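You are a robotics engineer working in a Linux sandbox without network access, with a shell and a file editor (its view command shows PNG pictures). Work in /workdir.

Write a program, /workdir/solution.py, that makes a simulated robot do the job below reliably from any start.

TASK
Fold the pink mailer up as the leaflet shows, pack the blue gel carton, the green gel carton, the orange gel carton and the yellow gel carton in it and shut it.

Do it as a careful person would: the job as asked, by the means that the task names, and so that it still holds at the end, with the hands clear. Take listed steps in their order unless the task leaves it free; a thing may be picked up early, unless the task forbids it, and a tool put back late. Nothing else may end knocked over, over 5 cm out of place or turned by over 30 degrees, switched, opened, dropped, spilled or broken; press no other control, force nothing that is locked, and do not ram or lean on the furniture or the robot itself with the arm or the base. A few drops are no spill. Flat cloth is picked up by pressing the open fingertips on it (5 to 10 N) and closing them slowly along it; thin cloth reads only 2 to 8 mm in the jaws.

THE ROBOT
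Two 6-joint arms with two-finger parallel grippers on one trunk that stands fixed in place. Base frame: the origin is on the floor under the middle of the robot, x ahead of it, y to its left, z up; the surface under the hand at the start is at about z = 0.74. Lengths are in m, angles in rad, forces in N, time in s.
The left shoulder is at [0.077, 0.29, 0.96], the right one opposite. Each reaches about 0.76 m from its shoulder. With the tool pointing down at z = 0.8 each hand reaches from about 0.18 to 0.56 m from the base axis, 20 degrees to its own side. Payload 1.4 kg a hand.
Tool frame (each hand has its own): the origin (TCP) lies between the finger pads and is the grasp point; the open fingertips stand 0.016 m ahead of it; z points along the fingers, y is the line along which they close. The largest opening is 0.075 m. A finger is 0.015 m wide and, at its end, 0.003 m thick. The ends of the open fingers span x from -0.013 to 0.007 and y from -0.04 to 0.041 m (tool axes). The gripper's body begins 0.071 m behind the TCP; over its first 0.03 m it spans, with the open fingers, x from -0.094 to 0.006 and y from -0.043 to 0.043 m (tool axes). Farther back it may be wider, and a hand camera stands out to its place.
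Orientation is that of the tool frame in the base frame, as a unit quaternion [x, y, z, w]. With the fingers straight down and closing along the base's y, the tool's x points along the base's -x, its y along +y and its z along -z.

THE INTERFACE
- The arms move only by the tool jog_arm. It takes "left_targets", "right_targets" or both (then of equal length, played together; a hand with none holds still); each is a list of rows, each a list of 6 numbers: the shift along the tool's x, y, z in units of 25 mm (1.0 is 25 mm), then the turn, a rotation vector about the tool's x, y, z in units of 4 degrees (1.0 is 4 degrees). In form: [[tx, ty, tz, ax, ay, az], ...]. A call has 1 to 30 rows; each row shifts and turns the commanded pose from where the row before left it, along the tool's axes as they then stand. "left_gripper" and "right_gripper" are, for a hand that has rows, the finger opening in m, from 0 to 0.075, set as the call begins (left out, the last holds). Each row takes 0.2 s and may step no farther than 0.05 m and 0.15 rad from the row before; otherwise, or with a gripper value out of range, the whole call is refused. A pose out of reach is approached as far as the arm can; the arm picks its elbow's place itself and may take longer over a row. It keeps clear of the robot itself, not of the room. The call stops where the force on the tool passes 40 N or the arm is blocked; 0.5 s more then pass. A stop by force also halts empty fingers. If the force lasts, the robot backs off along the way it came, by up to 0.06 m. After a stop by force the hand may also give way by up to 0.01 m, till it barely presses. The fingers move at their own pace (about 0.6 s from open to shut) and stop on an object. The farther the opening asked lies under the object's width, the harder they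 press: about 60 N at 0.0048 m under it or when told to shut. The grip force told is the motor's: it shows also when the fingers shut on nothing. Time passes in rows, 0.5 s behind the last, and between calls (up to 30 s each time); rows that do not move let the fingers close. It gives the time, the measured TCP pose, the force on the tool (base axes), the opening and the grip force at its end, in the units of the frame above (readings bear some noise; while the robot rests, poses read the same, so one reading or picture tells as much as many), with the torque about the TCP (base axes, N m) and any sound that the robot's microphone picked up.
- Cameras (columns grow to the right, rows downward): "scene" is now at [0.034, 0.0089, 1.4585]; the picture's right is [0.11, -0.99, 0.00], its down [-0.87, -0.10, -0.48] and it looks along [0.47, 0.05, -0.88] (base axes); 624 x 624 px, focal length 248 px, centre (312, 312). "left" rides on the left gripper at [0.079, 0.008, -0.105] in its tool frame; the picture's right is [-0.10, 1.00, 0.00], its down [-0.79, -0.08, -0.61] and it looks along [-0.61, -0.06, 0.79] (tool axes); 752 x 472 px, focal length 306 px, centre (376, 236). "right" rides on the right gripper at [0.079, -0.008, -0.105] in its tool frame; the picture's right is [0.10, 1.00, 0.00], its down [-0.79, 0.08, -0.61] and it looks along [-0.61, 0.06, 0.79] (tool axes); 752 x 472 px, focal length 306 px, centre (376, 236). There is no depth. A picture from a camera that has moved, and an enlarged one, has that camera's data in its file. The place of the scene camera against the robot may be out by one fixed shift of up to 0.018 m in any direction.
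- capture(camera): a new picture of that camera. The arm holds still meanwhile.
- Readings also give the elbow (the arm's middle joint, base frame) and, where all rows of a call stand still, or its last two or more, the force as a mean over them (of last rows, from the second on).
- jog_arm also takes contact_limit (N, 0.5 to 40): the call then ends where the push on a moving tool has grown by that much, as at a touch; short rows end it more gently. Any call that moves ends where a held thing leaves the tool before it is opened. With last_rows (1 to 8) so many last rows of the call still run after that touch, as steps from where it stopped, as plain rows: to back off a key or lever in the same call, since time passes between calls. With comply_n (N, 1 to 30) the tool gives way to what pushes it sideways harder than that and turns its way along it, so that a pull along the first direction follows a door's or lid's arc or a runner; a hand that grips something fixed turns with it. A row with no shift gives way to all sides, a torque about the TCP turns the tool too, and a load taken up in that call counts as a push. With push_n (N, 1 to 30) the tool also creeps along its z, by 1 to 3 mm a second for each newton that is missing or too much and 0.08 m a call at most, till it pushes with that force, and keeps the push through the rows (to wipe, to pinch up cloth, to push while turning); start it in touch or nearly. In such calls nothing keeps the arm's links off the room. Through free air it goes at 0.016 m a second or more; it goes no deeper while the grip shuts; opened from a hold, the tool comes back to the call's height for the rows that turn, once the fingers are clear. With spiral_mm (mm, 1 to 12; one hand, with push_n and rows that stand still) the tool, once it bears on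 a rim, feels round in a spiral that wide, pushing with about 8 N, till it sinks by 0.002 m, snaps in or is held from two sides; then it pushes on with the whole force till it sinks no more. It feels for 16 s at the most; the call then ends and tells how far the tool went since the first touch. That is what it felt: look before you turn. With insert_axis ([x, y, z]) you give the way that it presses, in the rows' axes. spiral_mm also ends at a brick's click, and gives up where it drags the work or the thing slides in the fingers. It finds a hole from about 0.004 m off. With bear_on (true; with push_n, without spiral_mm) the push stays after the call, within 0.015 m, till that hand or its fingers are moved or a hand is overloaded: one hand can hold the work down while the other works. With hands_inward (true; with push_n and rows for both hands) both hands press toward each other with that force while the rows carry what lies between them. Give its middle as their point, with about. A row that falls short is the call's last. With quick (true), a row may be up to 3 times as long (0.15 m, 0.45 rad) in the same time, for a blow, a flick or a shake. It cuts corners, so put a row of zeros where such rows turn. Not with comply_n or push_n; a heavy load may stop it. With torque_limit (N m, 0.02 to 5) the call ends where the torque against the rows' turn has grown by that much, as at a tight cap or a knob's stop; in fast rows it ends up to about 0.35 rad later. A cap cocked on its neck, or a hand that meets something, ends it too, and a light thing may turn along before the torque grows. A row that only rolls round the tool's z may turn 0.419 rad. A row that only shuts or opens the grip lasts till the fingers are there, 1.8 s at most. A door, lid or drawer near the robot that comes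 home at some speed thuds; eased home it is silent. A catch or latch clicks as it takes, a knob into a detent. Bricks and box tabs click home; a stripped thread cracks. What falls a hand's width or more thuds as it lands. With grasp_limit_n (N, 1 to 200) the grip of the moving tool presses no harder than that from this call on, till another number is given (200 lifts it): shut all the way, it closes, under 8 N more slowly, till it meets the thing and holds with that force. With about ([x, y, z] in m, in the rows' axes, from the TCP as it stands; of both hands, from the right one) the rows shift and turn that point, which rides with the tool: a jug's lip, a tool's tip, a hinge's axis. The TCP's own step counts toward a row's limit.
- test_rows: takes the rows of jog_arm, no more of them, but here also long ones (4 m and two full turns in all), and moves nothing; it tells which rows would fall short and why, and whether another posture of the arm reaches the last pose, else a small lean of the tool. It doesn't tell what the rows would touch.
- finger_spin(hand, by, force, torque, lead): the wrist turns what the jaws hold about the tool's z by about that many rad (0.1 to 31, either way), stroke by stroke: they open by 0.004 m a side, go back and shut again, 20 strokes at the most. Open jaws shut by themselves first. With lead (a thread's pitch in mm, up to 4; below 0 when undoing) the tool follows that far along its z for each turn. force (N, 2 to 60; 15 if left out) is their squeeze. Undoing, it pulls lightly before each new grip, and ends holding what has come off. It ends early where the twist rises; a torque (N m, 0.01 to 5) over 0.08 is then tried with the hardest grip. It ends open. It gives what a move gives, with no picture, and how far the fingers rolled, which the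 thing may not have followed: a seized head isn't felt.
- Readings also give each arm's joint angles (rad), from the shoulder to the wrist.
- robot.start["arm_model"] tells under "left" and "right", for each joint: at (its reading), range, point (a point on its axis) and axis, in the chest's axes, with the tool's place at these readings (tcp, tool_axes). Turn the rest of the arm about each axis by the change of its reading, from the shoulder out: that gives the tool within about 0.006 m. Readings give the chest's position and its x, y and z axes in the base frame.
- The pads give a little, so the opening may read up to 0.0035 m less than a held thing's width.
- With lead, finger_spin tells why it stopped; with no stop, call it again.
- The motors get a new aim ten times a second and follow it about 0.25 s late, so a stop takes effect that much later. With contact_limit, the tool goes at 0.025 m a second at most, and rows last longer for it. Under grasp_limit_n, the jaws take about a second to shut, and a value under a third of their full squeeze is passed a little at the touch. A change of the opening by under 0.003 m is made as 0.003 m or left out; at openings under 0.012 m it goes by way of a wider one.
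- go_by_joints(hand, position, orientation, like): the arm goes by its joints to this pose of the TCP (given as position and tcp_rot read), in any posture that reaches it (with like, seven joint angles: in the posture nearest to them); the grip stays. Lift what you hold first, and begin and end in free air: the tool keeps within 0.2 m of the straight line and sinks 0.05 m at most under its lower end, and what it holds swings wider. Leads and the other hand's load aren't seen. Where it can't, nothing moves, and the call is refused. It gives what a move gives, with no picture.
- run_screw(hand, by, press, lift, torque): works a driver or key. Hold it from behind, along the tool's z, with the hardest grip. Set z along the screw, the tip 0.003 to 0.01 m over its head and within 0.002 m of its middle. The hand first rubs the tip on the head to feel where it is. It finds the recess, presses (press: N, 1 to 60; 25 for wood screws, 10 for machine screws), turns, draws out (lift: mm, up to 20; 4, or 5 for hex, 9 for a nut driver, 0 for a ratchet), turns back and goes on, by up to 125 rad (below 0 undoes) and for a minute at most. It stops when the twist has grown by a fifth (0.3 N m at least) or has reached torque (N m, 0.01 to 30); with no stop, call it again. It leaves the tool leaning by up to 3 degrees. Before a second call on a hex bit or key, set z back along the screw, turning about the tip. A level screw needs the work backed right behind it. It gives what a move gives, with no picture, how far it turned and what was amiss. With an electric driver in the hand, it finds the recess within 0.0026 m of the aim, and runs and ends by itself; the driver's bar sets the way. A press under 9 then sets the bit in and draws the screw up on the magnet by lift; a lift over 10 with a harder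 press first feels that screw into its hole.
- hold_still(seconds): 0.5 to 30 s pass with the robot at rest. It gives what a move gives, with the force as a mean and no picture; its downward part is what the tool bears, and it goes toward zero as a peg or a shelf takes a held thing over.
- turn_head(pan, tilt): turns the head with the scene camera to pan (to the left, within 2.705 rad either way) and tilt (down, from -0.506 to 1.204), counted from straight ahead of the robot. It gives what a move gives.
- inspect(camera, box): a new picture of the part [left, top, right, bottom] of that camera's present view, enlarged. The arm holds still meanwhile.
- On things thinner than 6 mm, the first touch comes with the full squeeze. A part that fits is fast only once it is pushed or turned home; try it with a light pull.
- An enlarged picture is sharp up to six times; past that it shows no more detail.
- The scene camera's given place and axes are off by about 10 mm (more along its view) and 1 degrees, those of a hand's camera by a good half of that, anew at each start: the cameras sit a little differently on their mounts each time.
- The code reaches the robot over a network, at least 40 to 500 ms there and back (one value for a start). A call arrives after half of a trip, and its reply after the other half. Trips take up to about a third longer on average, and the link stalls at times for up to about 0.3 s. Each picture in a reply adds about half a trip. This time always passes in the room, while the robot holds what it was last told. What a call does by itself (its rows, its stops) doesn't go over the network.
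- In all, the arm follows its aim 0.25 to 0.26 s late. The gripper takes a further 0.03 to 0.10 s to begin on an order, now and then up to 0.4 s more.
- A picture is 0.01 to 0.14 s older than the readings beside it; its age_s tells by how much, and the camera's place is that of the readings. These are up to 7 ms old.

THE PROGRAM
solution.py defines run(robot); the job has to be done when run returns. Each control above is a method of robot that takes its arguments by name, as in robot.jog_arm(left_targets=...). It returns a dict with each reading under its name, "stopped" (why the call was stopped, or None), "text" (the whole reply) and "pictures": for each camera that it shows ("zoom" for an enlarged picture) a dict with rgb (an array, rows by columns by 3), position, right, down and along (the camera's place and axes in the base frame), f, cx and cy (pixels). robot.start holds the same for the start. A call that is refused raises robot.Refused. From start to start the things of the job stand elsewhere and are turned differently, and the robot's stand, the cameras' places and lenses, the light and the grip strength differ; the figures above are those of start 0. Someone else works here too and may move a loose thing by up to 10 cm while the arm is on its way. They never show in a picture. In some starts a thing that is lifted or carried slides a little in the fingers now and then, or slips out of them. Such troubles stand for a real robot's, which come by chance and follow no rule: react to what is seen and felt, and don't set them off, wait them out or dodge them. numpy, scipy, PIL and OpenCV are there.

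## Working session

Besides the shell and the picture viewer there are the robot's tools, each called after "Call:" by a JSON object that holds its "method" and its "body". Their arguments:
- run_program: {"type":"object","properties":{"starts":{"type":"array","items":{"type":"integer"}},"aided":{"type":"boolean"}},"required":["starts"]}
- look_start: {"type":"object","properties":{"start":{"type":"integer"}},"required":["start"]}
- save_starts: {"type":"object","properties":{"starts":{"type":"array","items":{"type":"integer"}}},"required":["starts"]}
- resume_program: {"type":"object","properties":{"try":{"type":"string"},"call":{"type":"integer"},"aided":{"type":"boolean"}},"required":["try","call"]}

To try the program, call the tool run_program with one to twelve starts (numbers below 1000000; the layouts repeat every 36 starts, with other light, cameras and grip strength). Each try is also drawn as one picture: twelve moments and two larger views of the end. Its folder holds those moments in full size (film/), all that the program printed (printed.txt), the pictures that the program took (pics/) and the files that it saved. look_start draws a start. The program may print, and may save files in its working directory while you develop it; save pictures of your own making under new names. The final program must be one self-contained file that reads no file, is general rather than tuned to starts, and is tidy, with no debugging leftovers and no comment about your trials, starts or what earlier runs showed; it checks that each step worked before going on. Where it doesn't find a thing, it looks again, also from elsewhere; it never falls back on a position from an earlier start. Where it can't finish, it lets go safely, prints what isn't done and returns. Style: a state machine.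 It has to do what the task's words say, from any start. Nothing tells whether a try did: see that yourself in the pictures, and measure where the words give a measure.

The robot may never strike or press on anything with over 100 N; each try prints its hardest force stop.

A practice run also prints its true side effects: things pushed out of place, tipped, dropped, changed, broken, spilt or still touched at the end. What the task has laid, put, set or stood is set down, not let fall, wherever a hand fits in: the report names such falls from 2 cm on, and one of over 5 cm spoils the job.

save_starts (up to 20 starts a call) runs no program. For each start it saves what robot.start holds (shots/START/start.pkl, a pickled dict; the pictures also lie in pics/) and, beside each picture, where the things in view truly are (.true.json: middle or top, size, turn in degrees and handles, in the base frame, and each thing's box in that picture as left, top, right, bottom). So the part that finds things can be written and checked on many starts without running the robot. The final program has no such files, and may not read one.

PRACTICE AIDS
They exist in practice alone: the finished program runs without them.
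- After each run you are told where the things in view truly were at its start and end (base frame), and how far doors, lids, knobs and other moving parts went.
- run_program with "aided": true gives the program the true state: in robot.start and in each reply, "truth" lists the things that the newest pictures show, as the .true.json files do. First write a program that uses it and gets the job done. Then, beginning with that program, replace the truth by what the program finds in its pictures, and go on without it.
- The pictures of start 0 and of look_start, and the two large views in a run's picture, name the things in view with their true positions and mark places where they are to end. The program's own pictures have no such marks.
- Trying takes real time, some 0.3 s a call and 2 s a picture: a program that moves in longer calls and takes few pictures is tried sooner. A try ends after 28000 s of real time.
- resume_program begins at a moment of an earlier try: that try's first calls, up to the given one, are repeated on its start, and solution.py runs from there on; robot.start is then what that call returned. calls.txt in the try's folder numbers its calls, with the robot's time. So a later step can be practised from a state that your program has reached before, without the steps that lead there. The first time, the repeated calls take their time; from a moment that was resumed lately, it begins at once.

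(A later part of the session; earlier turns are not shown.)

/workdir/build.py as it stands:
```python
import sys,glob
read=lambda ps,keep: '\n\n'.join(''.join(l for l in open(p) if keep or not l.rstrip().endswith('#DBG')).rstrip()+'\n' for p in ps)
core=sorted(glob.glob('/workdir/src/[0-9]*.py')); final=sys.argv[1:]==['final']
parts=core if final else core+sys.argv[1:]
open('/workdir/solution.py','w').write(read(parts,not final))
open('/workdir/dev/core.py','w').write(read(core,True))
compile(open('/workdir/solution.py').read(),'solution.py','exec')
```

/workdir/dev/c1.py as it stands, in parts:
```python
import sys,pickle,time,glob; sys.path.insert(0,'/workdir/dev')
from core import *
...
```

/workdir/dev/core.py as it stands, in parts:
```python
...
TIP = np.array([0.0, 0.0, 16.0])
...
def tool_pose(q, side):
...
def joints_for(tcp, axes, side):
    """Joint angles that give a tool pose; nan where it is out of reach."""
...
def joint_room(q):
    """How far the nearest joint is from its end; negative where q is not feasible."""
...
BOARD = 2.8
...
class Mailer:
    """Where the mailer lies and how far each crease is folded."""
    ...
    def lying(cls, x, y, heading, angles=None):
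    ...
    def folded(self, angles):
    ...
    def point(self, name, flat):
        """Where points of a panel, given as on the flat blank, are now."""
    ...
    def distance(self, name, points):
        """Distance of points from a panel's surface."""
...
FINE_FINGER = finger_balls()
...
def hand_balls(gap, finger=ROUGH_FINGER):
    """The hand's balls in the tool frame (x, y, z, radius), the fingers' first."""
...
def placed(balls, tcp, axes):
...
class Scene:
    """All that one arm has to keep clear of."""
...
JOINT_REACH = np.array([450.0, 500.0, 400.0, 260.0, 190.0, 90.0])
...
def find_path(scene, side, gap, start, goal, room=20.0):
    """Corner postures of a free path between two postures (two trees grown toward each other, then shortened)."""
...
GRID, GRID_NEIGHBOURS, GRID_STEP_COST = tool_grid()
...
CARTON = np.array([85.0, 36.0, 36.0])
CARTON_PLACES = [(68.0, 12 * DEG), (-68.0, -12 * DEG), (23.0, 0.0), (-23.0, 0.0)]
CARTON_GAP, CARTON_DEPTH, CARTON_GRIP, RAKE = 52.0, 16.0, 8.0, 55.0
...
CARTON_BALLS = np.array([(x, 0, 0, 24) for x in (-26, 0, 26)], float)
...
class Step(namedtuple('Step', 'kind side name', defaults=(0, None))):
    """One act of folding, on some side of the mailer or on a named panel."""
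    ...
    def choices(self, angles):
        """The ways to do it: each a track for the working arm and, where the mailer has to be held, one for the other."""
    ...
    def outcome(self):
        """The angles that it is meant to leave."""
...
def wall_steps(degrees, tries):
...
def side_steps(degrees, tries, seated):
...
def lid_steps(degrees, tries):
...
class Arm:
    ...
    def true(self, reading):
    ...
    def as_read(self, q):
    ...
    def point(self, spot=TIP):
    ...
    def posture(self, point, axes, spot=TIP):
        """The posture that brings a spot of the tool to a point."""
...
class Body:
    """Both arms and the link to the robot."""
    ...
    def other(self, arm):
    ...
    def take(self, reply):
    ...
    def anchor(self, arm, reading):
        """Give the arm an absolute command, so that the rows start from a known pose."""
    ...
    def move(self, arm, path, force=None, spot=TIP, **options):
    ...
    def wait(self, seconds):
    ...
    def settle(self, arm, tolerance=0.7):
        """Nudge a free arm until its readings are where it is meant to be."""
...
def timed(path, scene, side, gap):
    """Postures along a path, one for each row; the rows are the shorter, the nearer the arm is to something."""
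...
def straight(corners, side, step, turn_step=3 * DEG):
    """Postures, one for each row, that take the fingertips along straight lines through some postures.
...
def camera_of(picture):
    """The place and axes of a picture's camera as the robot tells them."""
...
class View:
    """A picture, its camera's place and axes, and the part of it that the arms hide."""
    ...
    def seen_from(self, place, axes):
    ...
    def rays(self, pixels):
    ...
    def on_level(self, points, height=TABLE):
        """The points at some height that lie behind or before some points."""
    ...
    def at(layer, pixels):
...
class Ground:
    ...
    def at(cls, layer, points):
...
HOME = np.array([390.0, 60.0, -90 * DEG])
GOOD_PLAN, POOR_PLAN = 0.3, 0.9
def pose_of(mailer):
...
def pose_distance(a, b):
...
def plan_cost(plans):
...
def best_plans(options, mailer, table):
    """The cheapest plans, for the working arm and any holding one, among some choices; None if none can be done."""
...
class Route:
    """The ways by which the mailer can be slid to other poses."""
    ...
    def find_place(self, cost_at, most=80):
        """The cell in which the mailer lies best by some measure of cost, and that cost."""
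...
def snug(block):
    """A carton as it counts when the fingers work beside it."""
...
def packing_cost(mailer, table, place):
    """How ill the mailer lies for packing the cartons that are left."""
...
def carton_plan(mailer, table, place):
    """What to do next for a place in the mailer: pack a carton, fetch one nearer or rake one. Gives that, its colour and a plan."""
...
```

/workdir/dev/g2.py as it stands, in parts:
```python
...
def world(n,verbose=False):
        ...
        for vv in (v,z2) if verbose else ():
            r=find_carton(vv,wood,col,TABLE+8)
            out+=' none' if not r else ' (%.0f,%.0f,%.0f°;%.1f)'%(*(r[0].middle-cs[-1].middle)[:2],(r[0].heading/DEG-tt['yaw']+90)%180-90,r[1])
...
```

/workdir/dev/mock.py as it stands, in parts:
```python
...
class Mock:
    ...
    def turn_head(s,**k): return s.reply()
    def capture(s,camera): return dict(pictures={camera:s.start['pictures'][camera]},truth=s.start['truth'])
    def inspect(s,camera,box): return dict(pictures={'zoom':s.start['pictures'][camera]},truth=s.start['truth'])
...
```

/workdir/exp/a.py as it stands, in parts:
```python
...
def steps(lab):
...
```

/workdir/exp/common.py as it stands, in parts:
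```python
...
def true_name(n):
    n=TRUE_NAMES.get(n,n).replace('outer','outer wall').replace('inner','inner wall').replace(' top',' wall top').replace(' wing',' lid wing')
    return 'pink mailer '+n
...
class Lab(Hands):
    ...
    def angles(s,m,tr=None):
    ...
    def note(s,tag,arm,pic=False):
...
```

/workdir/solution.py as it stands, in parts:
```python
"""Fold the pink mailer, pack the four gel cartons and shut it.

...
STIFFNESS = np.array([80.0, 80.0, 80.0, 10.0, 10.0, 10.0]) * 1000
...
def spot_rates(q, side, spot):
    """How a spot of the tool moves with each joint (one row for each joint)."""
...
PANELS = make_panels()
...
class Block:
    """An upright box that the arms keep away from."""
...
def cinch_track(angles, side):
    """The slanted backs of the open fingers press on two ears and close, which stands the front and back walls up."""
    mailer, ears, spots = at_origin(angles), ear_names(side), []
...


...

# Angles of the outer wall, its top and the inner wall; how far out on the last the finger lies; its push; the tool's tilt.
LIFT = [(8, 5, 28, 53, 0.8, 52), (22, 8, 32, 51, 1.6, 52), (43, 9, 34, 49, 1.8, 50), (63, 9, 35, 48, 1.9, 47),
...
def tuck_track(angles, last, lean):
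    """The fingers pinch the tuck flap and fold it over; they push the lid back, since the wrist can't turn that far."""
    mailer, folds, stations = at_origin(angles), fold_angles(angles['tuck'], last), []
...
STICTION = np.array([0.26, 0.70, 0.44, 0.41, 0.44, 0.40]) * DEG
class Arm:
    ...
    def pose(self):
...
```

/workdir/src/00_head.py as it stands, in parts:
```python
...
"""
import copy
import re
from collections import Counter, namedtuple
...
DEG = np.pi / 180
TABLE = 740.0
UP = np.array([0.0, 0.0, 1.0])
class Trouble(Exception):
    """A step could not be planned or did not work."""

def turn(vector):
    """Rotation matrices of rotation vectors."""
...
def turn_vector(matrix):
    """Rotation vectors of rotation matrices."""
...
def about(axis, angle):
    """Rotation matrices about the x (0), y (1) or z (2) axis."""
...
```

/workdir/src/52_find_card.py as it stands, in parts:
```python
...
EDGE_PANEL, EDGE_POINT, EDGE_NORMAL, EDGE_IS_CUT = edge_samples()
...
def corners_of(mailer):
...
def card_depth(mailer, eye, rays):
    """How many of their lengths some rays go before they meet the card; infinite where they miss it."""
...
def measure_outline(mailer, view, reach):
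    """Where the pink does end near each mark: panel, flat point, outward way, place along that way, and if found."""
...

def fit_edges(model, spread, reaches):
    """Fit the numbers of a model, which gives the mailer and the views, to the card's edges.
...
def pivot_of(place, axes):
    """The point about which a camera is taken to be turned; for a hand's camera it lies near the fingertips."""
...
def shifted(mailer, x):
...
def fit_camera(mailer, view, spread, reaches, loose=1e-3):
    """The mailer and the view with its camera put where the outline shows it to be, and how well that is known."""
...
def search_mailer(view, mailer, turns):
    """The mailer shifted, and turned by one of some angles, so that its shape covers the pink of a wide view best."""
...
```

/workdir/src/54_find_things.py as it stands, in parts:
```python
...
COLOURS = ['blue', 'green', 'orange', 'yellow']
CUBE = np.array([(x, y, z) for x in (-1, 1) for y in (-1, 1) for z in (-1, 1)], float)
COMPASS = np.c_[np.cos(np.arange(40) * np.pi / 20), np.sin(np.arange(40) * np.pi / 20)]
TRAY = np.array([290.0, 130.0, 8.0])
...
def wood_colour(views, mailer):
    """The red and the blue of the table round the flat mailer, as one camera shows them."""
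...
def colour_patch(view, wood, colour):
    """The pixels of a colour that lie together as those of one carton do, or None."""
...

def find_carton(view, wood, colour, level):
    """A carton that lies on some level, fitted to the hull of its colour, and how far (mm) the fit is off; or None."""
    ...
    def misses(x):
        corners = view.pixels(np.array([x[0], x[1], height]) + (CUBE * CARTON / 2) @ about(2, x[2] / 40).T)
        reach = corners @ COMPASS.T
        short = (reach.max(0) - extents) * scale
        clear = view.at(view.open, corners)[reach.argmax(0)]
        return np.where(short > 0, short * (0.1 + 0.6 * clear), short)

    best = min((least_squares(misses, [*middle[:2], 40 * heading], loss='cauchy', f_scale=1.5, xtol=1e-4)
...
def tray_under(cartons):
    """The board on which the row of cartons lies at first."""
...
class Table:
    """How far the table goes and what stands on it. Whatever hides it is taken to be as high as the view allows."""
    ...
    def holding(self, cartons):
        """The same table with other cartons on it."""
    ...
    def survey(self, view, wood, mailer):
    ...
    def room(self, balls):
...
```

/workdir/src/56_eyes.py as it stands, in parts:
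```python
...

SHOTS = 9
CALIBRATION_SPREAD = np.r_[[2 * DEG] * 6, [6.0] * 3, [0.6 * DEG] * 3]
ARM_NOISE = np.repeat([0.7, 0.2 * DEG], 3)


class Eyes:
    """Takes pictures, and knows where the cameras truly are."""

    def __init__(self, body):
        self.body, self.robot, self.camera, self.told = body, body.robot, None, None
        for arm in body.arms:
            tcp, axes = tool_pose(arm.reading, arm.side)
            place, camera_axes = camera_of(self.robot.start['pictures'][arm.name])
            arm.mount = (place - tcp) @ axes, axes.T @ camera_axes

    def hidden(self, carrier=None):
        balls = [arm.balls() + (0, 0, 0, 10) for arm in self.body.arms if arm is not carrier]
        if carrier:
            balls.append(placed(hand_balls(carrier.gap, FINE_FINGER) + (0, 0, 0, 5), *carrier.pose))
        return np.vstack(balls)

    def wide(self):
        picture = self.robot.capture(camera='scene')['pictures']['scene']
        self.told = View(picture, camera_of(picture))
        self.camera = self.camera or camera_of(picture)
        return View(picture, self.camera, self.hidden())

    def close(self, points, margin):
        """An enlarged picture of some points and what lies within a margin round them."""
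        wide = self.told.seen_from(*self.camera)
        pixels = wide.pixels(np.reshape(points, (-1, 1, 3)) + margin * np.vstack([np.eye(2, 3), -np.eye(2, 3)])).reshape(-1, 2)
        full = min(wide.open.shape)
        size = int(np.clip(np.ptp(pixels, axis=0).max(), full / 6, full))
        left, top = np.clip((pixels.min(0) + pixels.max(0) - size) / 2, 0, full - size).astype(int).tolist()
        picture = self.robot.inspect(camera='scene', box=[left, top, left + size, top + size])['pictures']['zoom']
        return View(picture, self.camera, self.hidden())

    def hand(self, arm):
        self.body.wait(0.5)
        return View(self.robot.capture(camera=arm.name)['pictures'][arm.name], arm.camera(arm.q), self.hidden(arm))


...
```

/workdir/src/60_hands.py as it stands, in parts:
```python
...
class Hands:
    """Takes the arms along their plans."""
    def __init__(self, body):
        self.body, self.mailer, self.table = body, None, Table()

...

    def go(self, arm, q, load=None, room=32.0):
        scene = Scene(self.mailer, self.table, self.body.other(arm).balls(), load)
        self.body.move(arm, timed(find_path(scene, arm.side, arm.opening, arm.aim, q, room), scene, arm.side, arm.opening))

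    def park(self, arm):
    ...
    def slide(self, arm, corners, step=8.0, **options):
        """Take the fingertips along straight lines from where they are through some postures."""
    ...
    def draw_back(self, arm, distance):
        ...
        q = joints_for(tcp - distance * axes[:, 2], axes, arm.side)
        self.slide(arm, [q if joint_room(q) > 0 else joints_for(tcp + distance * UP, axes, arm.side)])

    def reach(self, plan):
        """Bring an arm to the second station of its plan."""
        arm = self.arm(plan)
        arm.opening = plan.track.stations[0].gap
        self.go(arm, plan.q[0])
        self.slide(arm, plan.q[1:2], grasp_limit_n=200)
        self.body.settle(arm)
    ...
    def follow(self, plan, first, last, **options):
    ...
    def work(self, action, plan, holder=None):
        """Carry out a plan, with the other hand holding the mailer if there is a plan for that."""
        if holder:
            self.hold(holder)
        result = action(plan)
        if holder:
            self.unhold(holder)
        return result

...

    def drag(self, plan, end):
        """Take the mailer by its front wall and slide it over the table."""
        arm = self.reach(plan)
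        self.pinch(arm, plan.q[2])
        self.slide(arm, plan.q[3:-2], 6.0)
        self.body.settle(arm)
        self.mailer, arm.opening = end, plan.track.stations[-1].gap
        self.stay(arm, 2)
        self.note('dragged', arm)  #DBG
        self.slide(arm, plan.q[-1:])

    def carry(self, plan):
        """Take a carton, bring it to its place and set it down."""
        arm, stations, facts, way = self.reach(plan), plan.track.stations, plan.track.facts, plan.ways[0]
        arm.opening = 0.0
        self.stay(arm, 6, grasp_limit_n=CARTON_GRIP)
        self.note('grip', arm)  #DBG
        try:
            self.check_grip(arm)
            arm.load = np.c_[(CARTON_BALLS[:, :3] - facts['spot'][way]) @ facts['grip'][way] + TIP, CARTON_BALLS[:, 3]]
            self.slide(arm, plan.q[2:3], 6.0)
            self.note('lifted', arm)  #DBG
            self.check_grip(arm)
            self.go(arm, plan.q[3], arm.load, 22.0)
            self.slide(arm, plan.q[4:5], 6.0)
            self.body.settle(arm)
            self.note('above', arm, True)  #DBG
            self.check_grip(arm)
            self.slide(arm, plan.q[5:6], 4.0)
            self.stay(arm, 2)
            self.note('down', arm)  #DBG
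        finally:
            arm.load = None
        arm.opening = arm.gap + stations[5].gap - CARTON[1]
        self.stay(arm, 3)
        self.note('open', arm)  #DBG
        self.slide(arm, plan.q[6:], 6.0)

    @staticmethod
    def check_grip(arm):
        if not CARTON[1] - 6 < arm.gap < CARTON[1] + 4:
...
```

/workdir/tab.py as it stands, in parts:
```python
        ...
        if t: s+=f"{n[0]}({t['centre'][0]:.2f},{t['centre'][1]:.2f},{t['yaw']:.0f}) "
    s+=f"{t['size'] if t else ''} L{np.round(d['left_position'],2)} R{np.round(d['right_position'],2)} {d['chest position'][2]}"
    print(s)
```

```bash
cd /workdir && python3 - <<'E'
import sys; sys.path.insert(0,'/workdir/dev'); from ed import *
cut('src/56_eyes.py','SHOTS = 9',None,'''CALIBRATION_SPREAD = np.r_[[2 * DEG] * 6, [6.0] * 3, [0.6 * DEG] * 3]
ARM_NOISE = np.repeat([0.7, 0.2 * DEG], 3)
FAR_REACHES, NEAR_REACHES = (30, 20, 12, 8, 5, 3, 3), (12, 8, 5, 3, 3)


class Eyes:
    """Takes pictures, and knows where the cameras truly are and how they show the wood."""

    def __init__(self, body):
        self.body, self.robot, self.camera, self.last, self.wood = body, body.robot, None, None, {}
        for arm in body.arms:
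            tcp, axes = tool_pose(arm.reading, arm.side)
            place, camera_axes = camera_of(self.robot.start['pictures'][arm.name])
            arm.mount = (place - tcp) @ axes, axes.T @ camera_axes

    def hidden(self, carrier=None):
        balls = [arm.balls() + (0, 0, 0, 10) for arm in self.body.arms if arm is not carrier]
        if carrier:
            balls.append(placed(hand_balls(carrier.gap, FINE_FINGER) + (0, 0, 0, 5), *carrier.pose))
        return np.vstack(balls)

    def aim_head(self):
        self.body.take(self.robot.turn_head(pan=0.0, tilt=1.0))
        self.body.wait(1)

    def wide(self):
        picture = self.robot.capture(camera='scene')['pictures']['scene']
        self.camera = self.camera or camera_of(picture)
        self.last = View(picture, self.camera, self.hidden())
        return self.last

    def close(self, points, margin):
        """An enlarged picture of some points and what lies within a margin round them."""
        wide = self.last.seen_from(*self.camera)
        pixels = wide.pixels(np.reshape(points, (-1, 1, 3)) + margin * np.vstack([np.eye(2, 3), -np.eye(2, 3)])).reshape(-1, 2)
        full = min(wide.open.shape)
        size = int(np.clip(np.ptp(pixels, axis=0).max(), full / 6, full))
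        left, top = np.clip((pixels.min(0) + pixels.max(0) - size) / 2, 0, full - size).astype(int).tolist()
        picture = self.robot.inspect(camera='scene', box=[left, top, left + size, top + size])['pictures']['zoom']
        return View(picture, self.camera, self.hidden())

    def hand(self, arm):
        self.body.wait(0.5)
        return View(self.robot.capture(camera=arm.name)['pictures'][arm.name], arm.camera(arm.q), self.hidden(arm))


def survey_postures(scene, arm, count):
    """Postures over the middle of the table, as unlike each other as can be, in which the hand's camera sees the mailer."""
    random, outline = np.random.default_rng(count), scene.mailer.point('base', EDGE_POINT[EDGE_IS_CUT][::2])
    q = arm.posture(random.uniform((250, -200, TABLE + 95), (560, 380, TABLE + 190), (6000, 3)), random.choice(GRID, 6000))
    q = q[joint_room(q) > 0.15]
    places, axes = arm.camera(q)
    local = (outline - places[:, None]) @ axes
    seen = (abs(local[..., :2]) < local[..., 2:] * (1.1, 0.7)).all(-1) & ((local[..., 1] < 0) | (abs(local[..., 0]) > 0.6 * local[..., 2]))
    worth = seen * (places[:, 2:] - TABLE) / np.maximum(np.linalg.norm(local, axis=-1), 280) ** 3
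    q = q[np.argsort(-worth.sum(1))[:len(q) // 5]]
    q = q[scene.room(q, arm.side, 0.0, 45.0) >= 45][:150]
    if len(q) < count:
        raise Trouble('no room to look at the mailer from nearby')
    chosen, scale = [q[0]], np.array([2, 2, 1.5, 1, 1, 0.7])
    while len(chosen) < count:
        chosen.append(q[np.linalg.norm((q[:, None] - chosen) * scale, axis=-1).min(1).argmax()])
    route = [arm.aim]
    while chosen:
        route.append(chosen.pop(int(np.linalg.norm((chosen - route[-1]) * JOINT_REACH, axis=1).argmin())))
    return route[1:]


class Calibration:
    """Finds the joints' offsets and the mounts of the hand's cameras from pictures of the flat mailer in several places."""

    def __init__(self, arms):
        self.arms, self.mounts = arms, [arm.mount for arm in arms]
        self.guesses, self.mailers, self.shots, self.fits = [], [], [], {}
        self.spread, self.x = np.tile(CALIBRATION_SPREAD, 2), np.zeros(24)

    def adopt(self, x):
        self.x, x = x, x * self.spread
        for arm, (place, axes), own in zip(self.arms, self.mounts, x[:24].reshape(2, 12)):
            arm.offsets, arm.mount = own[:6], (place + own[6:9], turn(own[9:]) @ axes)
        self.mailers = [shifted(guess, own) for guess, own in zip(self.guesses, x[24:].reshape(-1, 3))]

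    def measure(self, index, spread, reaches):
        """Find from where, in the mailer's frame, a picture was taken."""
        arm, reading, view, place = self.shots[index]
        mailer = self.mailers[place]
        _, view, covariance, (good, bad) = fit_camera(mailer, view.seen_from(*arm.camera(arm.true(reading))), spread, reaches)
        self.fits.pop(index, None)
        if good > 50 and good > 3 * bad:
            weight = np.linalg.cholesky(np.linalg.inv(covariance + np.diag(ARM_NOISE ** 2))).T
            self.fits[index] = (pivot_of(view.place, view.axes) - mailer.place) @ mailer.axes, mailer.axes.T @ view.axes, weight

    def misses(self, x):
        self.adopt(x)
        misses = [x]
        for index, (pivot, axes, weight) in self.fits.items():
            arm, reading, _, place = self.shots[index]
            camera, mailer = arm.camera(arm.true(reading)), self.mailers[place]
            misses.append(weight @ np.r_[pivot_of(*camera) - mailer.point('base', pivot), turn_vector(camera[1] @ (mailer.axes @ axes).T)])
        return np.concatenate(misses)

    def add(self, mailer, shots):
        """Take in the shots (arm, reading, view) of the mailer in one more place; gives that place."""
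        self.shots += [(*shot, len(self.guesses)) for shot in shots]
        self.guesses.append(mailer)
        self.spread = np.r_[self.spread, 15.0, 15.0, 1.2 * DEG]
        self.adopt(np.r_[self.x, 0, 0, 0])
        for spread, reaches in (((30, 0.08), (40,) + FAR_REACHES), ((12, 0.04), (16,) + NEAR_REACHES), ((12, 0.04), (5, 3, 3))):
            for index in range(len(self.shots)):
                self.measure(index, spread, reaches)
            self.adopt(least_squares(self.misses, self.x, loss='soft_l1', f_scale=2.0, xtol=1e-3).x)
        return self.mailers[-1]

    def good_shots(self):
        """How many pictures have been of use to the arm that has the fewest."""
        return min(sum(self.shots[index][0] is arm for index in self.fits) for arm in self.arms)
''')
sub('src/54_find_things.py','def find_carton(view, wood, colour, level):','def find_carton(view, wood, colour, level, mailer):',
'''        corners = view.pixels(np.array([x[0], x[1], height]) + (CUBE * CARTON / 2) @ about(2, x[2] / 40).T)
        reach = corners @ COMPASS.T
        short = (reach.max(0) - extents) * scale
        clear = view.at(view.open, corners)[reach.argmax(0)]
        return np.where(short > 0, short * (0.1 + 0.6 * clear), short)
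''','''        corners = np.array([x[0], x[1], height]) + (CUBE * CARTON / 2) @ about(2, x[2] / 40).T
        reach = view.pixels(corners) @ COMPASS.T
        short = (reach.max(0) - extents) * scale
        clear = view.at(view.open, view.pixels(corners)) * (card_depth(mailer, view.place, corners - view.place) > 0.995)
        return np.where(short > 0, short * (0.1 + 0.6 * clear[reach.argmax(0)]), short)
''')
sub('dev/g2.py','TABLE+8)','TABLE+8,m)')
cut('src/60_hands.py','    def drag(self',None,'''    def drag(self, plan, end):
        """Slide the mailer over the table, by its front wall or by pressing on it."""
        arm, push = self.reach(plan), plan.track.stations[2].force
        if push is None:
            self.pinch(arm, plan.q[2])
            self.slide(arm, plan.q[3:-2], 6.0)
            self.body.settle(arm)
        else:
            self.slide(arm, plan.q[2:3], 4.0)
            self.stay(arm, 3, np.outer([0.4, 0.8, 1], push))
            path = straight(plan.q[2:-2], arm.side, 6.0)[0]
            for part in np.array_split(path, 1 + len(path) // 7) + [path[-1:]] * 2:
                self.body.move(arm, part, push)
                push = np.r_[np.clip(push + 0.15 * arm.lag, -5, 5)[:2], push[2]]
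            self.note('pushed', arm)  #DBG
            self.stay(arm, 3, np.outer([0.6, 0.3, 0], push))
        self.mailer, arm.opening = end, plan.track.stations[-1].gap
        self.stay(arm, 2)
        self.note('dragged', arm)  #DBG
        self.slide(arm, plan.q[-1:])

    def rake(self, plan):
        """Draw a carton sideways."""
        arm = self.reach(plan)
        self.slide(arm, plan.q[2:4], 3.0)
        self.body.settle(arm)
        self.slide(arm, plan.q[4:], 6.0)

    def carry(self, plan):
        """Take a carton, bring it to its place and set it down."""
        arm, stations, facts, way = self.arm(plan), plan.track.stations, plan.track.facts, plan.ways[0]
        load = np.c_[(CARTON_BALLS[:, :3] - facts['spot'][way]) @ facts['grip'][way] + TIP, CARTON_BALLS[:, 3]]
        scene = Scene(self.mailer, self.table, self.body.other(arm).balls(), load)
        path = timed(find_path(scene, arm.side, CARTON[1], plan.q[2], plan.q[3], 22.0), scene, arm.side, CARTON[1])
        self.slide(arm, plan.q[1:2], 5.0)
        self.body.settle(arm)
        arm.opening = 0.0
        self.stay(arm, 10, grasp_limit_n=CARTON_GRIP)
        self.note('grip', arm)  #DBG
        self.check_grip(arm)
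        arm.load = load
        self.slide(arm, plan.q[2:3], 6.0)
        self.check_grip(arm)
        self.body.move(arm, path)
        self.slide(arm, plan.q[4:5], 6.0)
        self.body.settle(arm)
        self.note('above', arm)  #DBG
        self.check_grip(arm)
        self.slide(arm, plan.q[5:6], 4.0)
        self.stay(arm, 2)
        self.note('down', arm)  #DBG
        arm.load, arm.opening = None, arm.gap + stations[5].gap - CARTON[1]
        self.stay(arm, 3)
        self.slide(arm, plan.q[6:], 6.0)

    @staticmethod
    def grips(arm):
        return CARTON[1] - 6 < arm.gap < CARTON[1] + 5

    def check_grip(self, arm):
        if not self.grips(arm):
            raise Trouble('the carton is not in the fingers')

    def let_go(self):
        """Set down what a hand holds, take all force off the card and draw the hands back, the last one to work first."""
        while self.busy:
            arm = self.busy.pop()
            load, arm.load, arm.bias, arm.aim = arm.load, None, np.zeros(6), arm.q
            self.stay(arm, 3)
            if load is not None and self.grips(arm):
                tcp, axes = arm.pose
                lower = joints_for(tcp - UP * (placed(load, tcp, axes)[:, 2].min() - TABLE - CARTON[2] / 2), axes, arm.side)
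                with contextlib.suppress(Trouble):
                    self.slide(arm, [lower] * int(joint_room(lower) > 0), 4.0, contact_limit=6)
            arm.opening = min(arm.gap + 10, 75.0)
            self.stay(arm, 3)
            self.draw_back(arm, 40.0)

    def clear(self):
        """Take both hands away from the mailer, beginning with the one that came last."""
        for arm in self.busy[::-1] + list(self.body.arms):
            self.park(arm)
            if arm.adrift:
                self.body.anchor(arm, arm.command)
        self.busy = []
''')
sub('src/60_hands.py','self.body, self.mailer, self.table = body, None, Table()','self.body, self.mailer, self.table, self.busy = body, None, Table(), []',
'''    def reach(self, plan):
        """Bring an arm to the second station of its plan."""
        arm = self.arm(plan)
        arm.opening = plan.track.stations[0].gap
        self.go(arm, plan.q[0])
''','''    def approach(self, plan):
        """Bring an arm to the first station of its plan."""
        arm = self.arm(plan)
        if arm not in self.busy:
            self.busy.append(arm)
            arm.opening = plan.track.stations[0].gap
            self.go(arm, plan.q[0])
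        return arm

    def reach(self, plan):
        """Bring an arm to the second station of its plan."""
        arm = self.approach(plan)
''','''    def go(self, arm, q, load=None, room=32.0):
        scene = Scene(self.mailer, self.table, self.body.other(arm).balls(), load)
''','''    def go(self, arm, q, room=32.0):
        scene = Scene(self.mailer, self.table, self.body.other(arm).balls())
''','''        self.slide(arm, [q if joint_room(q) > 0 else joints_for(tcp + distance * UP, axes, arm.side)])
''','''        q = [q for q in (q, joints_for(tcp + distance * UP, axes, arm.side)) if joint_room(q) > 0]
        self.slide(arm, q[:1] or [arm.aim - (0, distance / 400, 0, 0, 0, 0)])
''','''        if holder:
            self.hold(holder)
        result = action(plan)
''','''        if holder:
            self.hold(holder)
        self.mailer = self.mailer.folded(plan.track.stations[0].mailer.angles)
        result = action(plan)
        self.mailer = self.mailer.folded(plan.track.stations[-1].mailer.angles)
''','''                with contextlib.suppress(Trouble):
                    self.slide(arm, [lower] * int(joint_room(lower) > 0), 4.0, contact_limit=6)
''','''                if joint_room(lower) > 0:
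                    with contextlib.suppress(Trouble):
                        self.slide(arm, [lower], 4.0, contact_limit=6)
''')
sub('src/00_head.py','import copy\n','import contextlib\nimport copy\n')
E
cat > src/70_job.py <<'E'
# ---------------------------------------------------------------- the job

MOST_TRIES, MOST_TROUBLES, MOST_DRAGS = 5, 25, 5


class Job:
    """The state machine. Each state does a piece of the job, looks at what came of it and gives the next state."""

    def __init__(self, robot):
        self.robot, self.body = robot, Body(robot)
        self.eyes, self.hands, self.calibration = Eyes(self.body), Hands(self.body), Calibration(self.body.arms)
        self.tries, self.drags, self.seated, self.packed, self.changing = Counter(), 0, set(), [], {}
        self.hands.mailer, self.wary, self.mapped = Mailer.lying(400, 0, 0), True, False

    @property
    def mailer(self):
        return self.hands.mailer

    @property
    def table(self):
        return self.hands.table

    @property
    def degrees(self):
        return {name: angle / DEG for name, angle in self.mailer.angles.items()}

    def run(self):
        state, troubles = self.look_round, 0
        while state:
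            try:
                if troubles:
                    self.recover()
                state = state()
            except (Trouble, self.robot.Refused) as trouble:
                troubles += 1
                print(f'Trouble in {state.__name__}: {trouble}')
                self.upset = True
                if isinstance(trouble, Impasse) or troubles > MOST_TROUBLES:
                    return self.give_up(state)
        print('Done: the mailer is folded, packed and shut.')

    # ---- the states

    def look_round(self):
        """Find the flat mailer and the cartons, and map the table."""
        self.count('look round')
        for arm in self.body.arms:
            self.body.anchor(arm, arm.reading)
        self.hands.clear()
        self.eyes.aim_head()
        self.hands.mailer, score = search_mailer(self.eyes.wide(), self.mailer, np.arange(0, 360, 4) * DEG)
        self.fit_scene_camera(self.eyes.close(corners_of(self.mailer), 45), 1.0)
        self.eyes.wood['scene'] = wood_colour([self.eyes.last.seen_from(*self.eyes.camera)], self.mailer)
        self.map_table()
        return self.calibrate

    def calibrate(self):
        """Let each hand's camera see the flat mailer, first where it lies and then where the work is to begin."""
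        self.count('calibrate')
        first, shots = not self.calibration.guesses, []
        for arm in self.body.arms:
            arm.opening = 0.0
            for q in survey_postures(Scene(self.mailer, self.table, self.body.other(arm).balls()), arm, 5 if first else 8):
                self.hands.go(arm, q, 40.0)
                view = self.eyes.hand(arm)
                shots.append((arm, arm.reading, view))
            self.hands.park(arm)
        view = self.eyes.close(corners_of(self.mailer), 45)
        self.check_unmoved(view)
        aims = [arm.as_read(arm.aim) for arm in self.body.arms]
        self.hands.mailer = self.calibration.add(self.mailer, shots)
        for arm, aim in zip(self.body.arms, aims):
            arm.aim = arm.true(aim)
            views = [view.seen_from(*arm.camera(arm.true(reading))) for own, reading, view in shots if own is arm]
            self.eyes.wood[arm.name] = wood_colour(views, self.mailer)
        self.fit_scene_camera(view, 1e-3)
        self.map_table()
        self.note_calibration()  #DBG
        if first:
            return self.bring_in
        return self.fold_walls if self.calibration.good_shots() >= 6 else self.calibrate

    def bring_in(self):
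        """Slide the flat mailer to where its front wall can be folded."""
        flat, raised = self.mailer.angles, {**self.mailer.angles, **Step('pry front').outcome()}
        pry, fold = Step('pry front').choices(flat), Step('fold front').choices(raised)

        def cost_at(mailer):
            cost = plan_cost(best_plans(pry, mailer, self.table))
            return cost if cost > POOR_PLAN else max(cost, plan_cost(best_plans(fold, mailer.folded(raised), self.table)))

        remote = pose_distance(pose_of(self.mailer), HOME) > 220 and not self.drags
        return self.bring_in if self.improve_place(cost_at, cost_at(self.mailer) + remote, GOOD_PLAN) else self.calibrate

    def fold_walls(self):
        return self.fold_walls if self.fold(wall_steps(self.degrees, self.tries)) else self.fold_sides

    def fold_sides(self):
        return self.fold_sides if self.fold(side_steps(self.degrees, self.tries, self.seated)) else self.fold_lid

    def fold_lid(self):
        return self.fold_lid if self.fold(lid_steps(self.degrees, self.tries)) else self.pack

    def pack(self):
        """Pack one more carton, or bring one within reach."""
        self.find_cartons()
        if not self.table.cartons:
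            return self.close

        def cost_at(mailer):
            return packing_cost(mailer, self.table, len(self.packed))

        if not self.improve_place(cost_at, cost_at(self.mailer), 0.5, 30):
            kind, colour, plan = carton_plan(self.mailer, self.table, len(self.packed))
            self.count(f'{kind} the {colour} carton')
            self.note_plan(f'{kind} {colour}', [plan])  #DBG
            carton = self.table.cartons[colour]
            self.check_carton(self.hands.approach(plan), colour)
            self.hands.table = self.table.holding({other: snug(block) for other, block in self.table.cartons.items() if other != colour})
            if kind == 'rake':
                self.hands.rake(plan)
            else:
                self.hands.carry(plan)
            self.drags = 0
            self.look()
        return self.pack

    def close(self):
        """Shut the lid, and see that it stays shut."""
        slope = 180 - self.degrees['back'] - self.degrees['lid']
        if slope < 5:
            self.body.wait(10)
            self.look()
            return None if 180 - self.degrees['back'] - self.degrees['lid'] < 5 else self.close
        self.fold([Step('shut' if slope < 16 else 'close')])
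        return self.close

    # ---- acting

    def count(self, act):
        self.tries[act] += 1
        if self.tries[act] > MOST_TRIES:
            raise Impasse(f'{act} did not work')

    def fold(self, steps):
        """Do one of some steps, or slide the mailer to where one can be done; tells whether there was any."""
        if not steps:
            return False
        options = {step: step.choices(self.mailer.angles) for step in steps}
        step, plans = min(((step, best_plans(options[step], self.mailer, self.table)) for step in steps), key=lambda each: plan_cost(each[1]))

        def cost_at(mailer):
            return plan_cost(best_plans([choice for each in steps[:2] for choice in options[each]], mailer, self.table))

        if not self.improve_place(cost_at, plan_cost(plans), GOOD_PLAN * len(plans or [1])):
            if not plans:
                raise Impasse(f'no way to {step}')
            self.note_plan(step, plans)  #DBG
            self.hands.approach(plans[-1])
            self.check_unmoved(self.eyes.close(corners_of(self.mailer), 30))
            self.count(step)
            self.drags, self.changing = 0, step.outcome()
            clicked = self.hands.work(self.action(step.kind), *plans)
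            self.look()
            if clicked:
                self.seated.add(step.side)
        return True

    def action(self, kind):
        hands = self.hands
        if kind == 'curl side':
            return lambda plan: hands.overfold(plan, 35)
        return {'pry front': hands.pry, 'pry ear': hands.pry, 'pry side': hands.pry, 'fold front': hands.overfold,
                'raise back': hands.overfold, 'fold back': hands.overfold, 'fold tuck': hands.overfold,
                'roll first side': hands.roll, 'roll side': hands.roll, 'close': hands.close}.get(kind, hands.stroke)

    def improve_place(self, cost_at, cost, good, most=80):
        """Slide the mailer toward a better place unless it lies well enough; tells whether it was moved."""
        if cost <= good * (1 + self.drags) or self.drags >= MOST_DRAGS:
            return False
        route = Route(self.mailer, self.table, not self.packed)
        cell, least = route.find_place(cost_at, most)
        if not least < cost - 0.15:
            return False
        self.drags += 1
        plan, end = route.drag(cell)
        self.note_plan('drag to %s' % (pose_of(end) / (1, 1, DEG) + (0, 0, 90)).round(), [plan])  #DBG
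        self.hands.approach(plan)
        self.check_unmoved(self.eyes.close(corners_of(self.mailer), 30))
        self.hands.drag(plan, end)
        self.look()
        return True

    def recover(self):
        if self.upset:
            self.hands.let_go()
            if self.mapped:
                self.look()
            self.upset = False

    def give_up(self, state):
        with contextlib.suppress(Trouble, self.robot.Refused):
            self.hands.let_go()
            self.hands.clear()
        loose = [colour for colour in COLOURS if colour not in self.packed]
        print(f"Not done: stopped in {state.__name__}; the mailer is not shut; cartons not packed: {', '.join(loose) or 'none'}.")

    # ---- looking

    def fit_scene_camera(self, view, loose):
        self.hands.mailer, view, _, (good, bad) = fit_camera(self.mailer, view, (15, DEG), FAR_REACHES, loose)
        if good < 3 * bad or good < 100:
            raise Trouble('the flat mailer was not found')
        self.eyes.camera = view.place, view.axes

    def map_table(self):
        self.find_cartons()
        self.table.tray = tray_under(self.table.cartons.values())
        self.table.survey(self.eyes.last, self.eyes.wood['scene'], self.mailer)
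        self.mapped = True

    def look(self):
        """Take the hands away and see how the mailer is now."""
        self.hands.clear()
        self.hands.mailer, self.changing = self.follow(), {}

    def check_unmoved(self, view):
        good, bad = agreement(self.mailer, view)
        self.note_check(good, bad)  #DBG
        wary, self.wary = self.wary, True
        if wary and bad > 1.5 * good + 15:
            self.wary = False
            raise Trouble('the mailer has been moved')

    def check_carton(self, arm, colour):
        carton = self.table.cartons[colour]
        found = find_carton(self.eyes.hand(arm), self.eyes.wood[arm.name], colour, carton.middle[2] - CARTON[2] / 2, self.mailer)
        self.note_carton(carton, found)  #DBG
        wary, self.wary = self.wary, True
        if wary and (not found or np.linalg.norm(found[0].middle - carton.middle) > 12):
            self.wary = False
            raise Trouble(f'the {colour} carton has been moved')

    def find_cartons(self):
        """See which cartons lie in their places in the mailer, and where the others are."""
        wood, wide, spots = self.eyes.wood['scene'], self.eyes.wide(), {}
        for colour in COLOURS:
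            pixels = colour_patch(wide, wood, colour)
            if pixels is not None and len(pixels):
                spots[colour] = wide.on_level(wide.place + wide.rays(np.median(pixels, axis=0)), TABLE + 30)
        missing = [colour for colour in COLOURS if colour not in spots]
        if missing:
            self.count('finding the cartons')
            raise Trouble(f'the {missing[0]} carton is not in sight')
        cartons = {}
        while spots:
            first = next(iter(spots.values()))
            group = [colour for colour, spot in spots.items() if np.linalg.norm(spot - first) < 260]
            view = self.eyes.close([spots.pop(colour) for colour in group], 75)
            for colour in group:
                cartons[colour] = self.carton_in(view, colour)
        self.packed = []
        for across, _ in CARTON_PLACES:
            here = [colour for colour, carton in cartons.items() if lies_at(self.mailer, carton, across)]
            if not here:
                break
            self.packed.append(here[0])
            del cartons[here[0]]
        self.table.cartons = cartons

    def carton_in(self, view, colour):
        """A carton, on the level of whatever it lies on."""
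        level = TABLE + TRAY[2]
        for _ in range(2):
            found = find_carton(view, self.eyes.wood['scene'], colour, level, self.mailer)
            if not found:
                self.count('finding the cartons')
                raise Trouble(f'the {colour} carton is not in sight')
            foot = np.r_[found[0].middle[:2], TABLE, 0]
            if self.table.tray is None or self.table.tray.room(foot) < 1:
                level = TABLE + TRAY[2]
            else:
                level = TABLE + BOARD * (self.mailer.distance('base', foot[None, :3])[0] < 5)
        return found[0]


def lies_at(mailer, carton, across):
    u, v, _ = (carton.middle - mailer.place) @ mailer.axes
    return abs(u - 1.05 * across) < 17 and abs(v) < 28 and abs(np.cos(carton.heading - mailer.heading)) < 0.3


def run(robot):
    Job(robot).run()
E
python3 - <<'E'
import sys; sys.path.insert(0,'/workdir/dev'); from ed import *
sub('src/00_head.py','def turn(vector):','''class Impasse(Trouble):
    """There is no use in trying again."""


def turn(vector):''')
sub('src/52_find_card.py','def fit_edges(','''def agreement(mailer, view, reach=5):
    """How many of the marks have an edge nearby, and how many don't."""
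    found = measure_outline(mailer, view, reach)[-1]
    return found.sum(), (~found).sum()


def fit_edges(''')
sub('src/70_job.py',"self.hands.mailer, self.wary, self.mapped = Mailer.lying(400, 0, 0), True, False","self.hands.mailer, self.wary, self.mapped, self.upset = Mailer.lying(400, 0, 0), True, False, False",
"                if troubles:\n                    self.recover()\n","                self.recover()\n")
E
```

```text
(no output)
```

```bash
cd /workdir && cat > exp/lab.py <<'E'
import pickle,time,traceback
np.set_printoptions(suppress=True,precision=1,linewidth=200)
TRUE_NAMES={'front':'front wall','back':'back wall','tuck':'tuck flap'}
def true_name(n):
    n=TRUE_NAMES.get(n,n).replace('outer','outer wall').replace('inner','inner wall').replace(' top',' wall top').replace(' wing',' lid wing')
    return 'pink mailer '+n
def true_angles(truth):
    T={t['name']:t for t in truth}; ang={n:T[true_name(n)]['now']*DEG for n in PANELS if 'now' in T.get(true_name(n),{})}
    return ang,T
def short(k): return k.replace('left ','L').replace('right ','R').replace(' ear','E').replace('front','F').replace('back','B').replace('outer','o').replace('inner','i').replace('top','t').replace('wing','w')
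def fmt(a): return ' '.join('%s=%.0f'%(short(k),v/DEG) for k,v in a.items())
class Tap:
    def __init__(s,r): s.r=r; s.start=r.start; s.calls=0; s.last=r.start; s.Refused=r.Refused; s.moved=0; s.t=0
    def __getattr__(s,k):
        f=getattr(s.r,k)
        def g(**kw):
            s.calls+=1; s.last=f(**kw); s.t=s.last.get('t',s.t)
            if 'left_position' in s.last: s.moved=s.calls
            if s.last.get('heard'): LOG('   SOUND',s.last['heard'])
            if s.last.get('stopped'): LOG('   STOP',s.last['stopped'][:200])
            return s.last
        return g
NOTES=[]
def LOG(*a): NOTES.append(' '.join(map(str,a)))
RESUME=None; STOP_AT=None; USE_TRUTH=True
class Lab(Job):
    def __init__(s,robot):
        robot=Tap(robot); s.meta=[]; s.line=''; s.shown={}; saved=None; s.off=np.zeros(2)
        if RESUME:
            saved=pickle.load(open('/workdir/runs/%s/meta.pkl'%RESUME[0],'rb')); robot.start={**saved['start'],**robot.start,'pictures':saved['start']['pictures']}
        Job.__init__(s,robot); s.hands.note=s.note; s.start={k:v for k,v in robot.start.items()}
        if saved:
            m=[x for x in saved['looks'] if x['call']==RESUME[1]][0]; robot.calls=RESUME[1]
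            for arm,(o,mt) in zip(s.body.arms,m['arms']): arm.offsets,arm.mount=o,mt; s.body.anchor(arm,arm.reading)
            s.eyes.camera,s.eyes.wood,s.seated,s.packed,s.off=m['camera'],m['wood'],set(m['seated']),m['packed'],m['off']
            s.tries=Counter({(Step(*k) if isinstance(k,tuple) else k):v for k,v in m['tries']}); s.hands.mailer=Mailer.lying(*m['prior']); s.changing=m['changing']
            t=s.table; t.tray=Block(*saved['tray']); t.inside=saved['inside']; t.field=np.repeat(saved['field'],2,0); s.mapped=True
            def look_round():
                s.look(); s.find_cartons(); return getattr(s,RESUME[2] if len(RESUME)>2 else m['state'])
            s.look_round=look_round
        for name in('bring_in','fold_walls','fold_sides','fold_lid','pack','close'):
            def wrap(f=getattr(s,name),name=name):
                def g():
                    s.state=name
                    if name==STOP_AT: raise Impasse('stop')
                    return f()
                g.__name__=name; return g
            setattr(s,name,wrap())
        s.state='calibrate'
    def note(s,tag,arm,pic=False):
        r=s.body.reply; tr=(s.robot.capture(camera='scene') if pic and 'truth' in r and DETAIL else r).get('truth',[]); ang,T=true_angles(tr)
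        t,R=tool_pose(arm.aim,arm.side); A=about(2,s.mailer.heading); f=lambda v:' '.join('%.0f'%x for x in v@A)
        ch={k:v for k,v in ang.items() if abs(v-s.shown.get(k,0))>1*DEG}; s.shown.update(ch)
        mv=f(np.r_[np.array(T['pink mailer']['centre'][:2])*1000+s.off-s.mailer.place[:2],0])[:-2]+' %.0f'%((T['pink mailer']['yaw']-s.mailer.heading/DEG+180)%360-180) if 'pink mailer' in T else ''
        LOG(f' {tag:8s}{arm.name[0]} c{s.robot.calls} gap {arm.gap:.1f} lag',f(arm.point()-t-R@TIP),'rot',f(turn_vector(arm.pose[1]@R.T)/DEG),'F',f(np.linalg.lstsq(spot_rates(arm.q,arm.side,TIP)/(STICTION*STIFFNESS)[:,None],(arm.command-arm.reading)/STICTION,rcond=None)[0]),'|',fmt(ch),'| mv',mv)
    def note_plan(s,step,plans):
        s.line='%s %s %.1f'%(step,''.join('LR'[p.side<0] for p in plans),plan_cost(plans)); LOG('==',s.line,'t%.0f'%s.robot.t)
        for p in plans:
            t,R=tool_pose(p.q[2],p.side); LOG('   tip',(t+R@TIP-s.mailer.place)@s.mailer.axes,'z',R[:,2]@s.mailer.axes*10,'x',R[:,0]@s.mailer.axes*10)
    def note_check(s,good,bad): LOG('   check',good,bad)
    def note_carton(s,carton,found):
        T={t['name']:t for t in s.robot.last.get('truth',[])}
        LOG('   carton',carton.middle,found and ((found[0].middle-carton.middle),'%.0f'%(((found[0].heading-carton.heading)/DEG+90)%180-90),'%.1f'%found[1]))
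    def note_calibration(s):
        cal=s.calibration; res=[]
        for i,(pv,ax,w) in cal.fits.items():
            arm,rd,_,k=cal.shots[i]; cam=arm.camera(arm.true(rd)); m=cal.mailers[k]
            res.append(np.r_[arm.side,pivot_of(*cam)-m.point('base',pv),turn_vector(cam[1]@(m.axes@ax).T)/DEG])
        res=np.array(res); T={t['name']:t for t in s.robot.last.get('truth',[])+s.start.get('truth',[])[:0]}
        tr={t['name']:t for t in s.robot.capture(camera='scene').get('truth',[])} if 'truth' in s.robot.last else {}
        if tr: s.off=s.mailer.place[:2]-np.array(tr['pink mailer']['centre'][:2])*1000
        LOG('CAL',len(cal.fits),'/',len(cal.shots),'off',s.off,[np.sqrt(np.mean(np.square(res[res[:,0]==k,1:]),0)).round(1).tolist() for k in(1,-1)],'camshift',s.eyes.camera[0]-camera_of(s.robot.last['pictures']['scene' if 'scene' in s.robot.last['pictures'] else 'zoom'])[0])
        for a in s.body.arms: LOG('   ',a.offsets/DEG,a.mount[0])
        if tr: LOG('   cartons',[(b.middle[:2]-np.array(tr[c+' gel carton']['centre'][:2])*1000).round().tolist() for c,b in s.table.cartons.items() if c+' gel carton' in tr])
    def follow(s):
        m=s.mailer; t=s.table
        meta=dict(call=s.robot.moved,state=s.state,arms=[(a.offsets,a.mount) for a in s.body.arms],camera=s.eyes.camera,wood=dict(s.eyes.wood),seated=list(s.seated),packed=list(s.packed),off=s.off,
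            tries=[(tuple(k) if isinstance(k,tuple) else k,v) for k,v in s.tries.items()],prior=(*m.place[:2],m.heading,dict(m.angles)),changing=dict(s.changing),hidden=s.eyes.hidden(),line=s.line,
            before=getattr(s,'before',dict(m.angles)),cartons=[(b.middle,b.heading) for b in t.cartons.values()])
        s.meta.append(meta)
        if USE_TRUTH:
            wide=s.eyes.wide(); meta['wide']=s.robot.calls; tr=s.robot.last['truth']; ang,T=true_angles(tr); m=m.folded({**s.changing,**ang})
            c=np.array(T['pink mailer']['centre'][:2])*1000+s.off; true=Mailer.lying(*c,T['pink mailer']['yaw']*DEG,m.angles)
            view=s.eyes.close(corners_of(true),30); meta['zoom']=s.robot.calls; ang,T=true_angles(tr+s.robot.last['truth']); true=true.folded(ang)
            x,_,counts=fit_edges(lambda x:(shifted(true,x),[view]),(3,3,DEG),(5,3,3)); new=shifted(true,x)
            new=new.folded({k:0.0 for k,v in new.angles.items() if abs(v)<1.5*DEG}); extra='fit %s %d/%d'%(x/(1,1,DEG),*counts)
        else:
            new=Job.follow(s); meta['zoom']=s.robot.calls; ang,T=true_angles(s.robot.last.get('truth',[])); extra='%.2f'%getattr(s,'trust',0)
            if ang:
                extra+=' ERR '+fmt({k:new.angles[k]-v for k,v in ang.items() if abs(new.angles[k]-v)>3.5*DEG})
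                if 'pink mailer' in T: extra+=' pos %s'%(new.place[:2]-np.array(T['pink mailer']['centre'][:2])*1000-s.off).round()
        meta.update(true=ang,pose=T.get('pink mailer'),result=(*new.place[:2],new.heading,dict(new.angles)))
        ch={k:v for k,v in new.angles.items() if abs(v-meta['before'][k])>2.5*DEG or k in s.changing}; s.before=dict(new.angles); s.shown=dict(new.angles)
        LOG('## c%d'%meta['call'],s.line,'->',fmt(ch),'| (%.0f,%.0f,%.0f)'%(*new.place[:2],pose_of(new)[2]/DEG+90),'moved %.0f'%np.linalg.norm(new.place-s.mailer.place),extra); s.line='(look)'
        return new
DETAIL=True
_print=print
def print(*a): LOG('!!',*a); _print(*a)
def run(robot):
    t0=time.process_time(); lab=Lab(robot)
    try: lab.run()
    except Exception: print(traceback.format_exc()[-900:])
    t=lab.table; _print('t %.0f calls %d cpu %.0f'%(lab.robot.t,lab.robot.calls,time.process_time()-t0))
    open('notes.txt','w').write('\n'.join(NOTES)+'\n')
    pickle.dump(dict(start=lab.start,looks=lab.meta,tray=t.tray and (t.tray.middle,2*t.tray.half,t.tray.heading),inside=t.inside,field=t.field[::2]),open('meta.pkl','wb'))
E
cat > exp/x.py <<'E'
STOP_AT='fold_sides'
E
python3 build.py exp/lab.py exp/x.py && python3 -m pyflakes solution.py 2>&1 | head; df -h /workdir | tail -1; du -sh runs
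```

```text
python3.13: No module named pyflakes
/dev/vda        252G  2.2G   79G   3% /
569M	runs
```

```bash
cd /workdir && export OMP_NUM_THREADS=1 && timeout 500 python3 dev/mock.py 9 2>&1 | tail -20; tail -20 /tmp/mock/notes.txt
```

```text
Traceback (most recent call last):
  File "/workdir/solution.py", line 2757, in run
    try: lab.run()
         ~~~~~~~^^
  File "/workdir/solution.py", line 2394, in run
    state = state()
  File "/workdir/solution.py", line 2439, in calibrate
    self.note_calibration()  #DBG
    ~~~~~~~~~~~~~~~~~~~~~^^
  File "/workdir/solution.py", line 2728, in note_calibration
    LOG('CAL',len(cal.fits),'/',len(cal.shots),'off',s.off,[np.sqrt(np.mean(np.square(res[res[:,0]==k,1:]),0)).round(1).tolist() for k in(1,-1)],'camshift',s.eyes.camera[0]-camera_of(s.robot.last['pictures']['scene' if 'scene' in s.robot.last['pictures'] else 'zoom'])[0])
                                                                                          ~~~^^^^^
IndexError: too many indices for array: array is 1-dimensional, but 2 were indexed

t 77 calls 49 cpu 5
start 9 sim 77 calls 31 cpu 4.7
   check 205 43
!! Traceback (most recent call last):
  File "/workdir/solution.py", line 2757, in run
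    try: lab.run()
         ~~~~~~~^^
  File "/workdir/solution.py", line 2394, in run
    state = state()
  File "/workdir/solution.py", line 2439, in calibrate
    self.note_calibration()  #DBG
    ~~~~~~~~~~~~~~~~~~~~~^^
  File "/workdir/solution.py", line 2728, in note_calibration
    LOG('CAL',len(cal.fits),'/',len(cal.shots),'off',s.off,[np.sqrt(np.mean(np.square(res[res[:,0]==k,1:]),0)).round(1).tolist() for k in(1,-1)],'camshift',s.eyes.camera[0]-camera_of(s.robot.last['pictures']['scene' if 'scene' in s.robot.last['pictures'] else 'zoom'])[0])
                                                                                          ~~~^^^^^
IndexError: too many indices for array: array is 1-dimensional, but 2 were indexed
```

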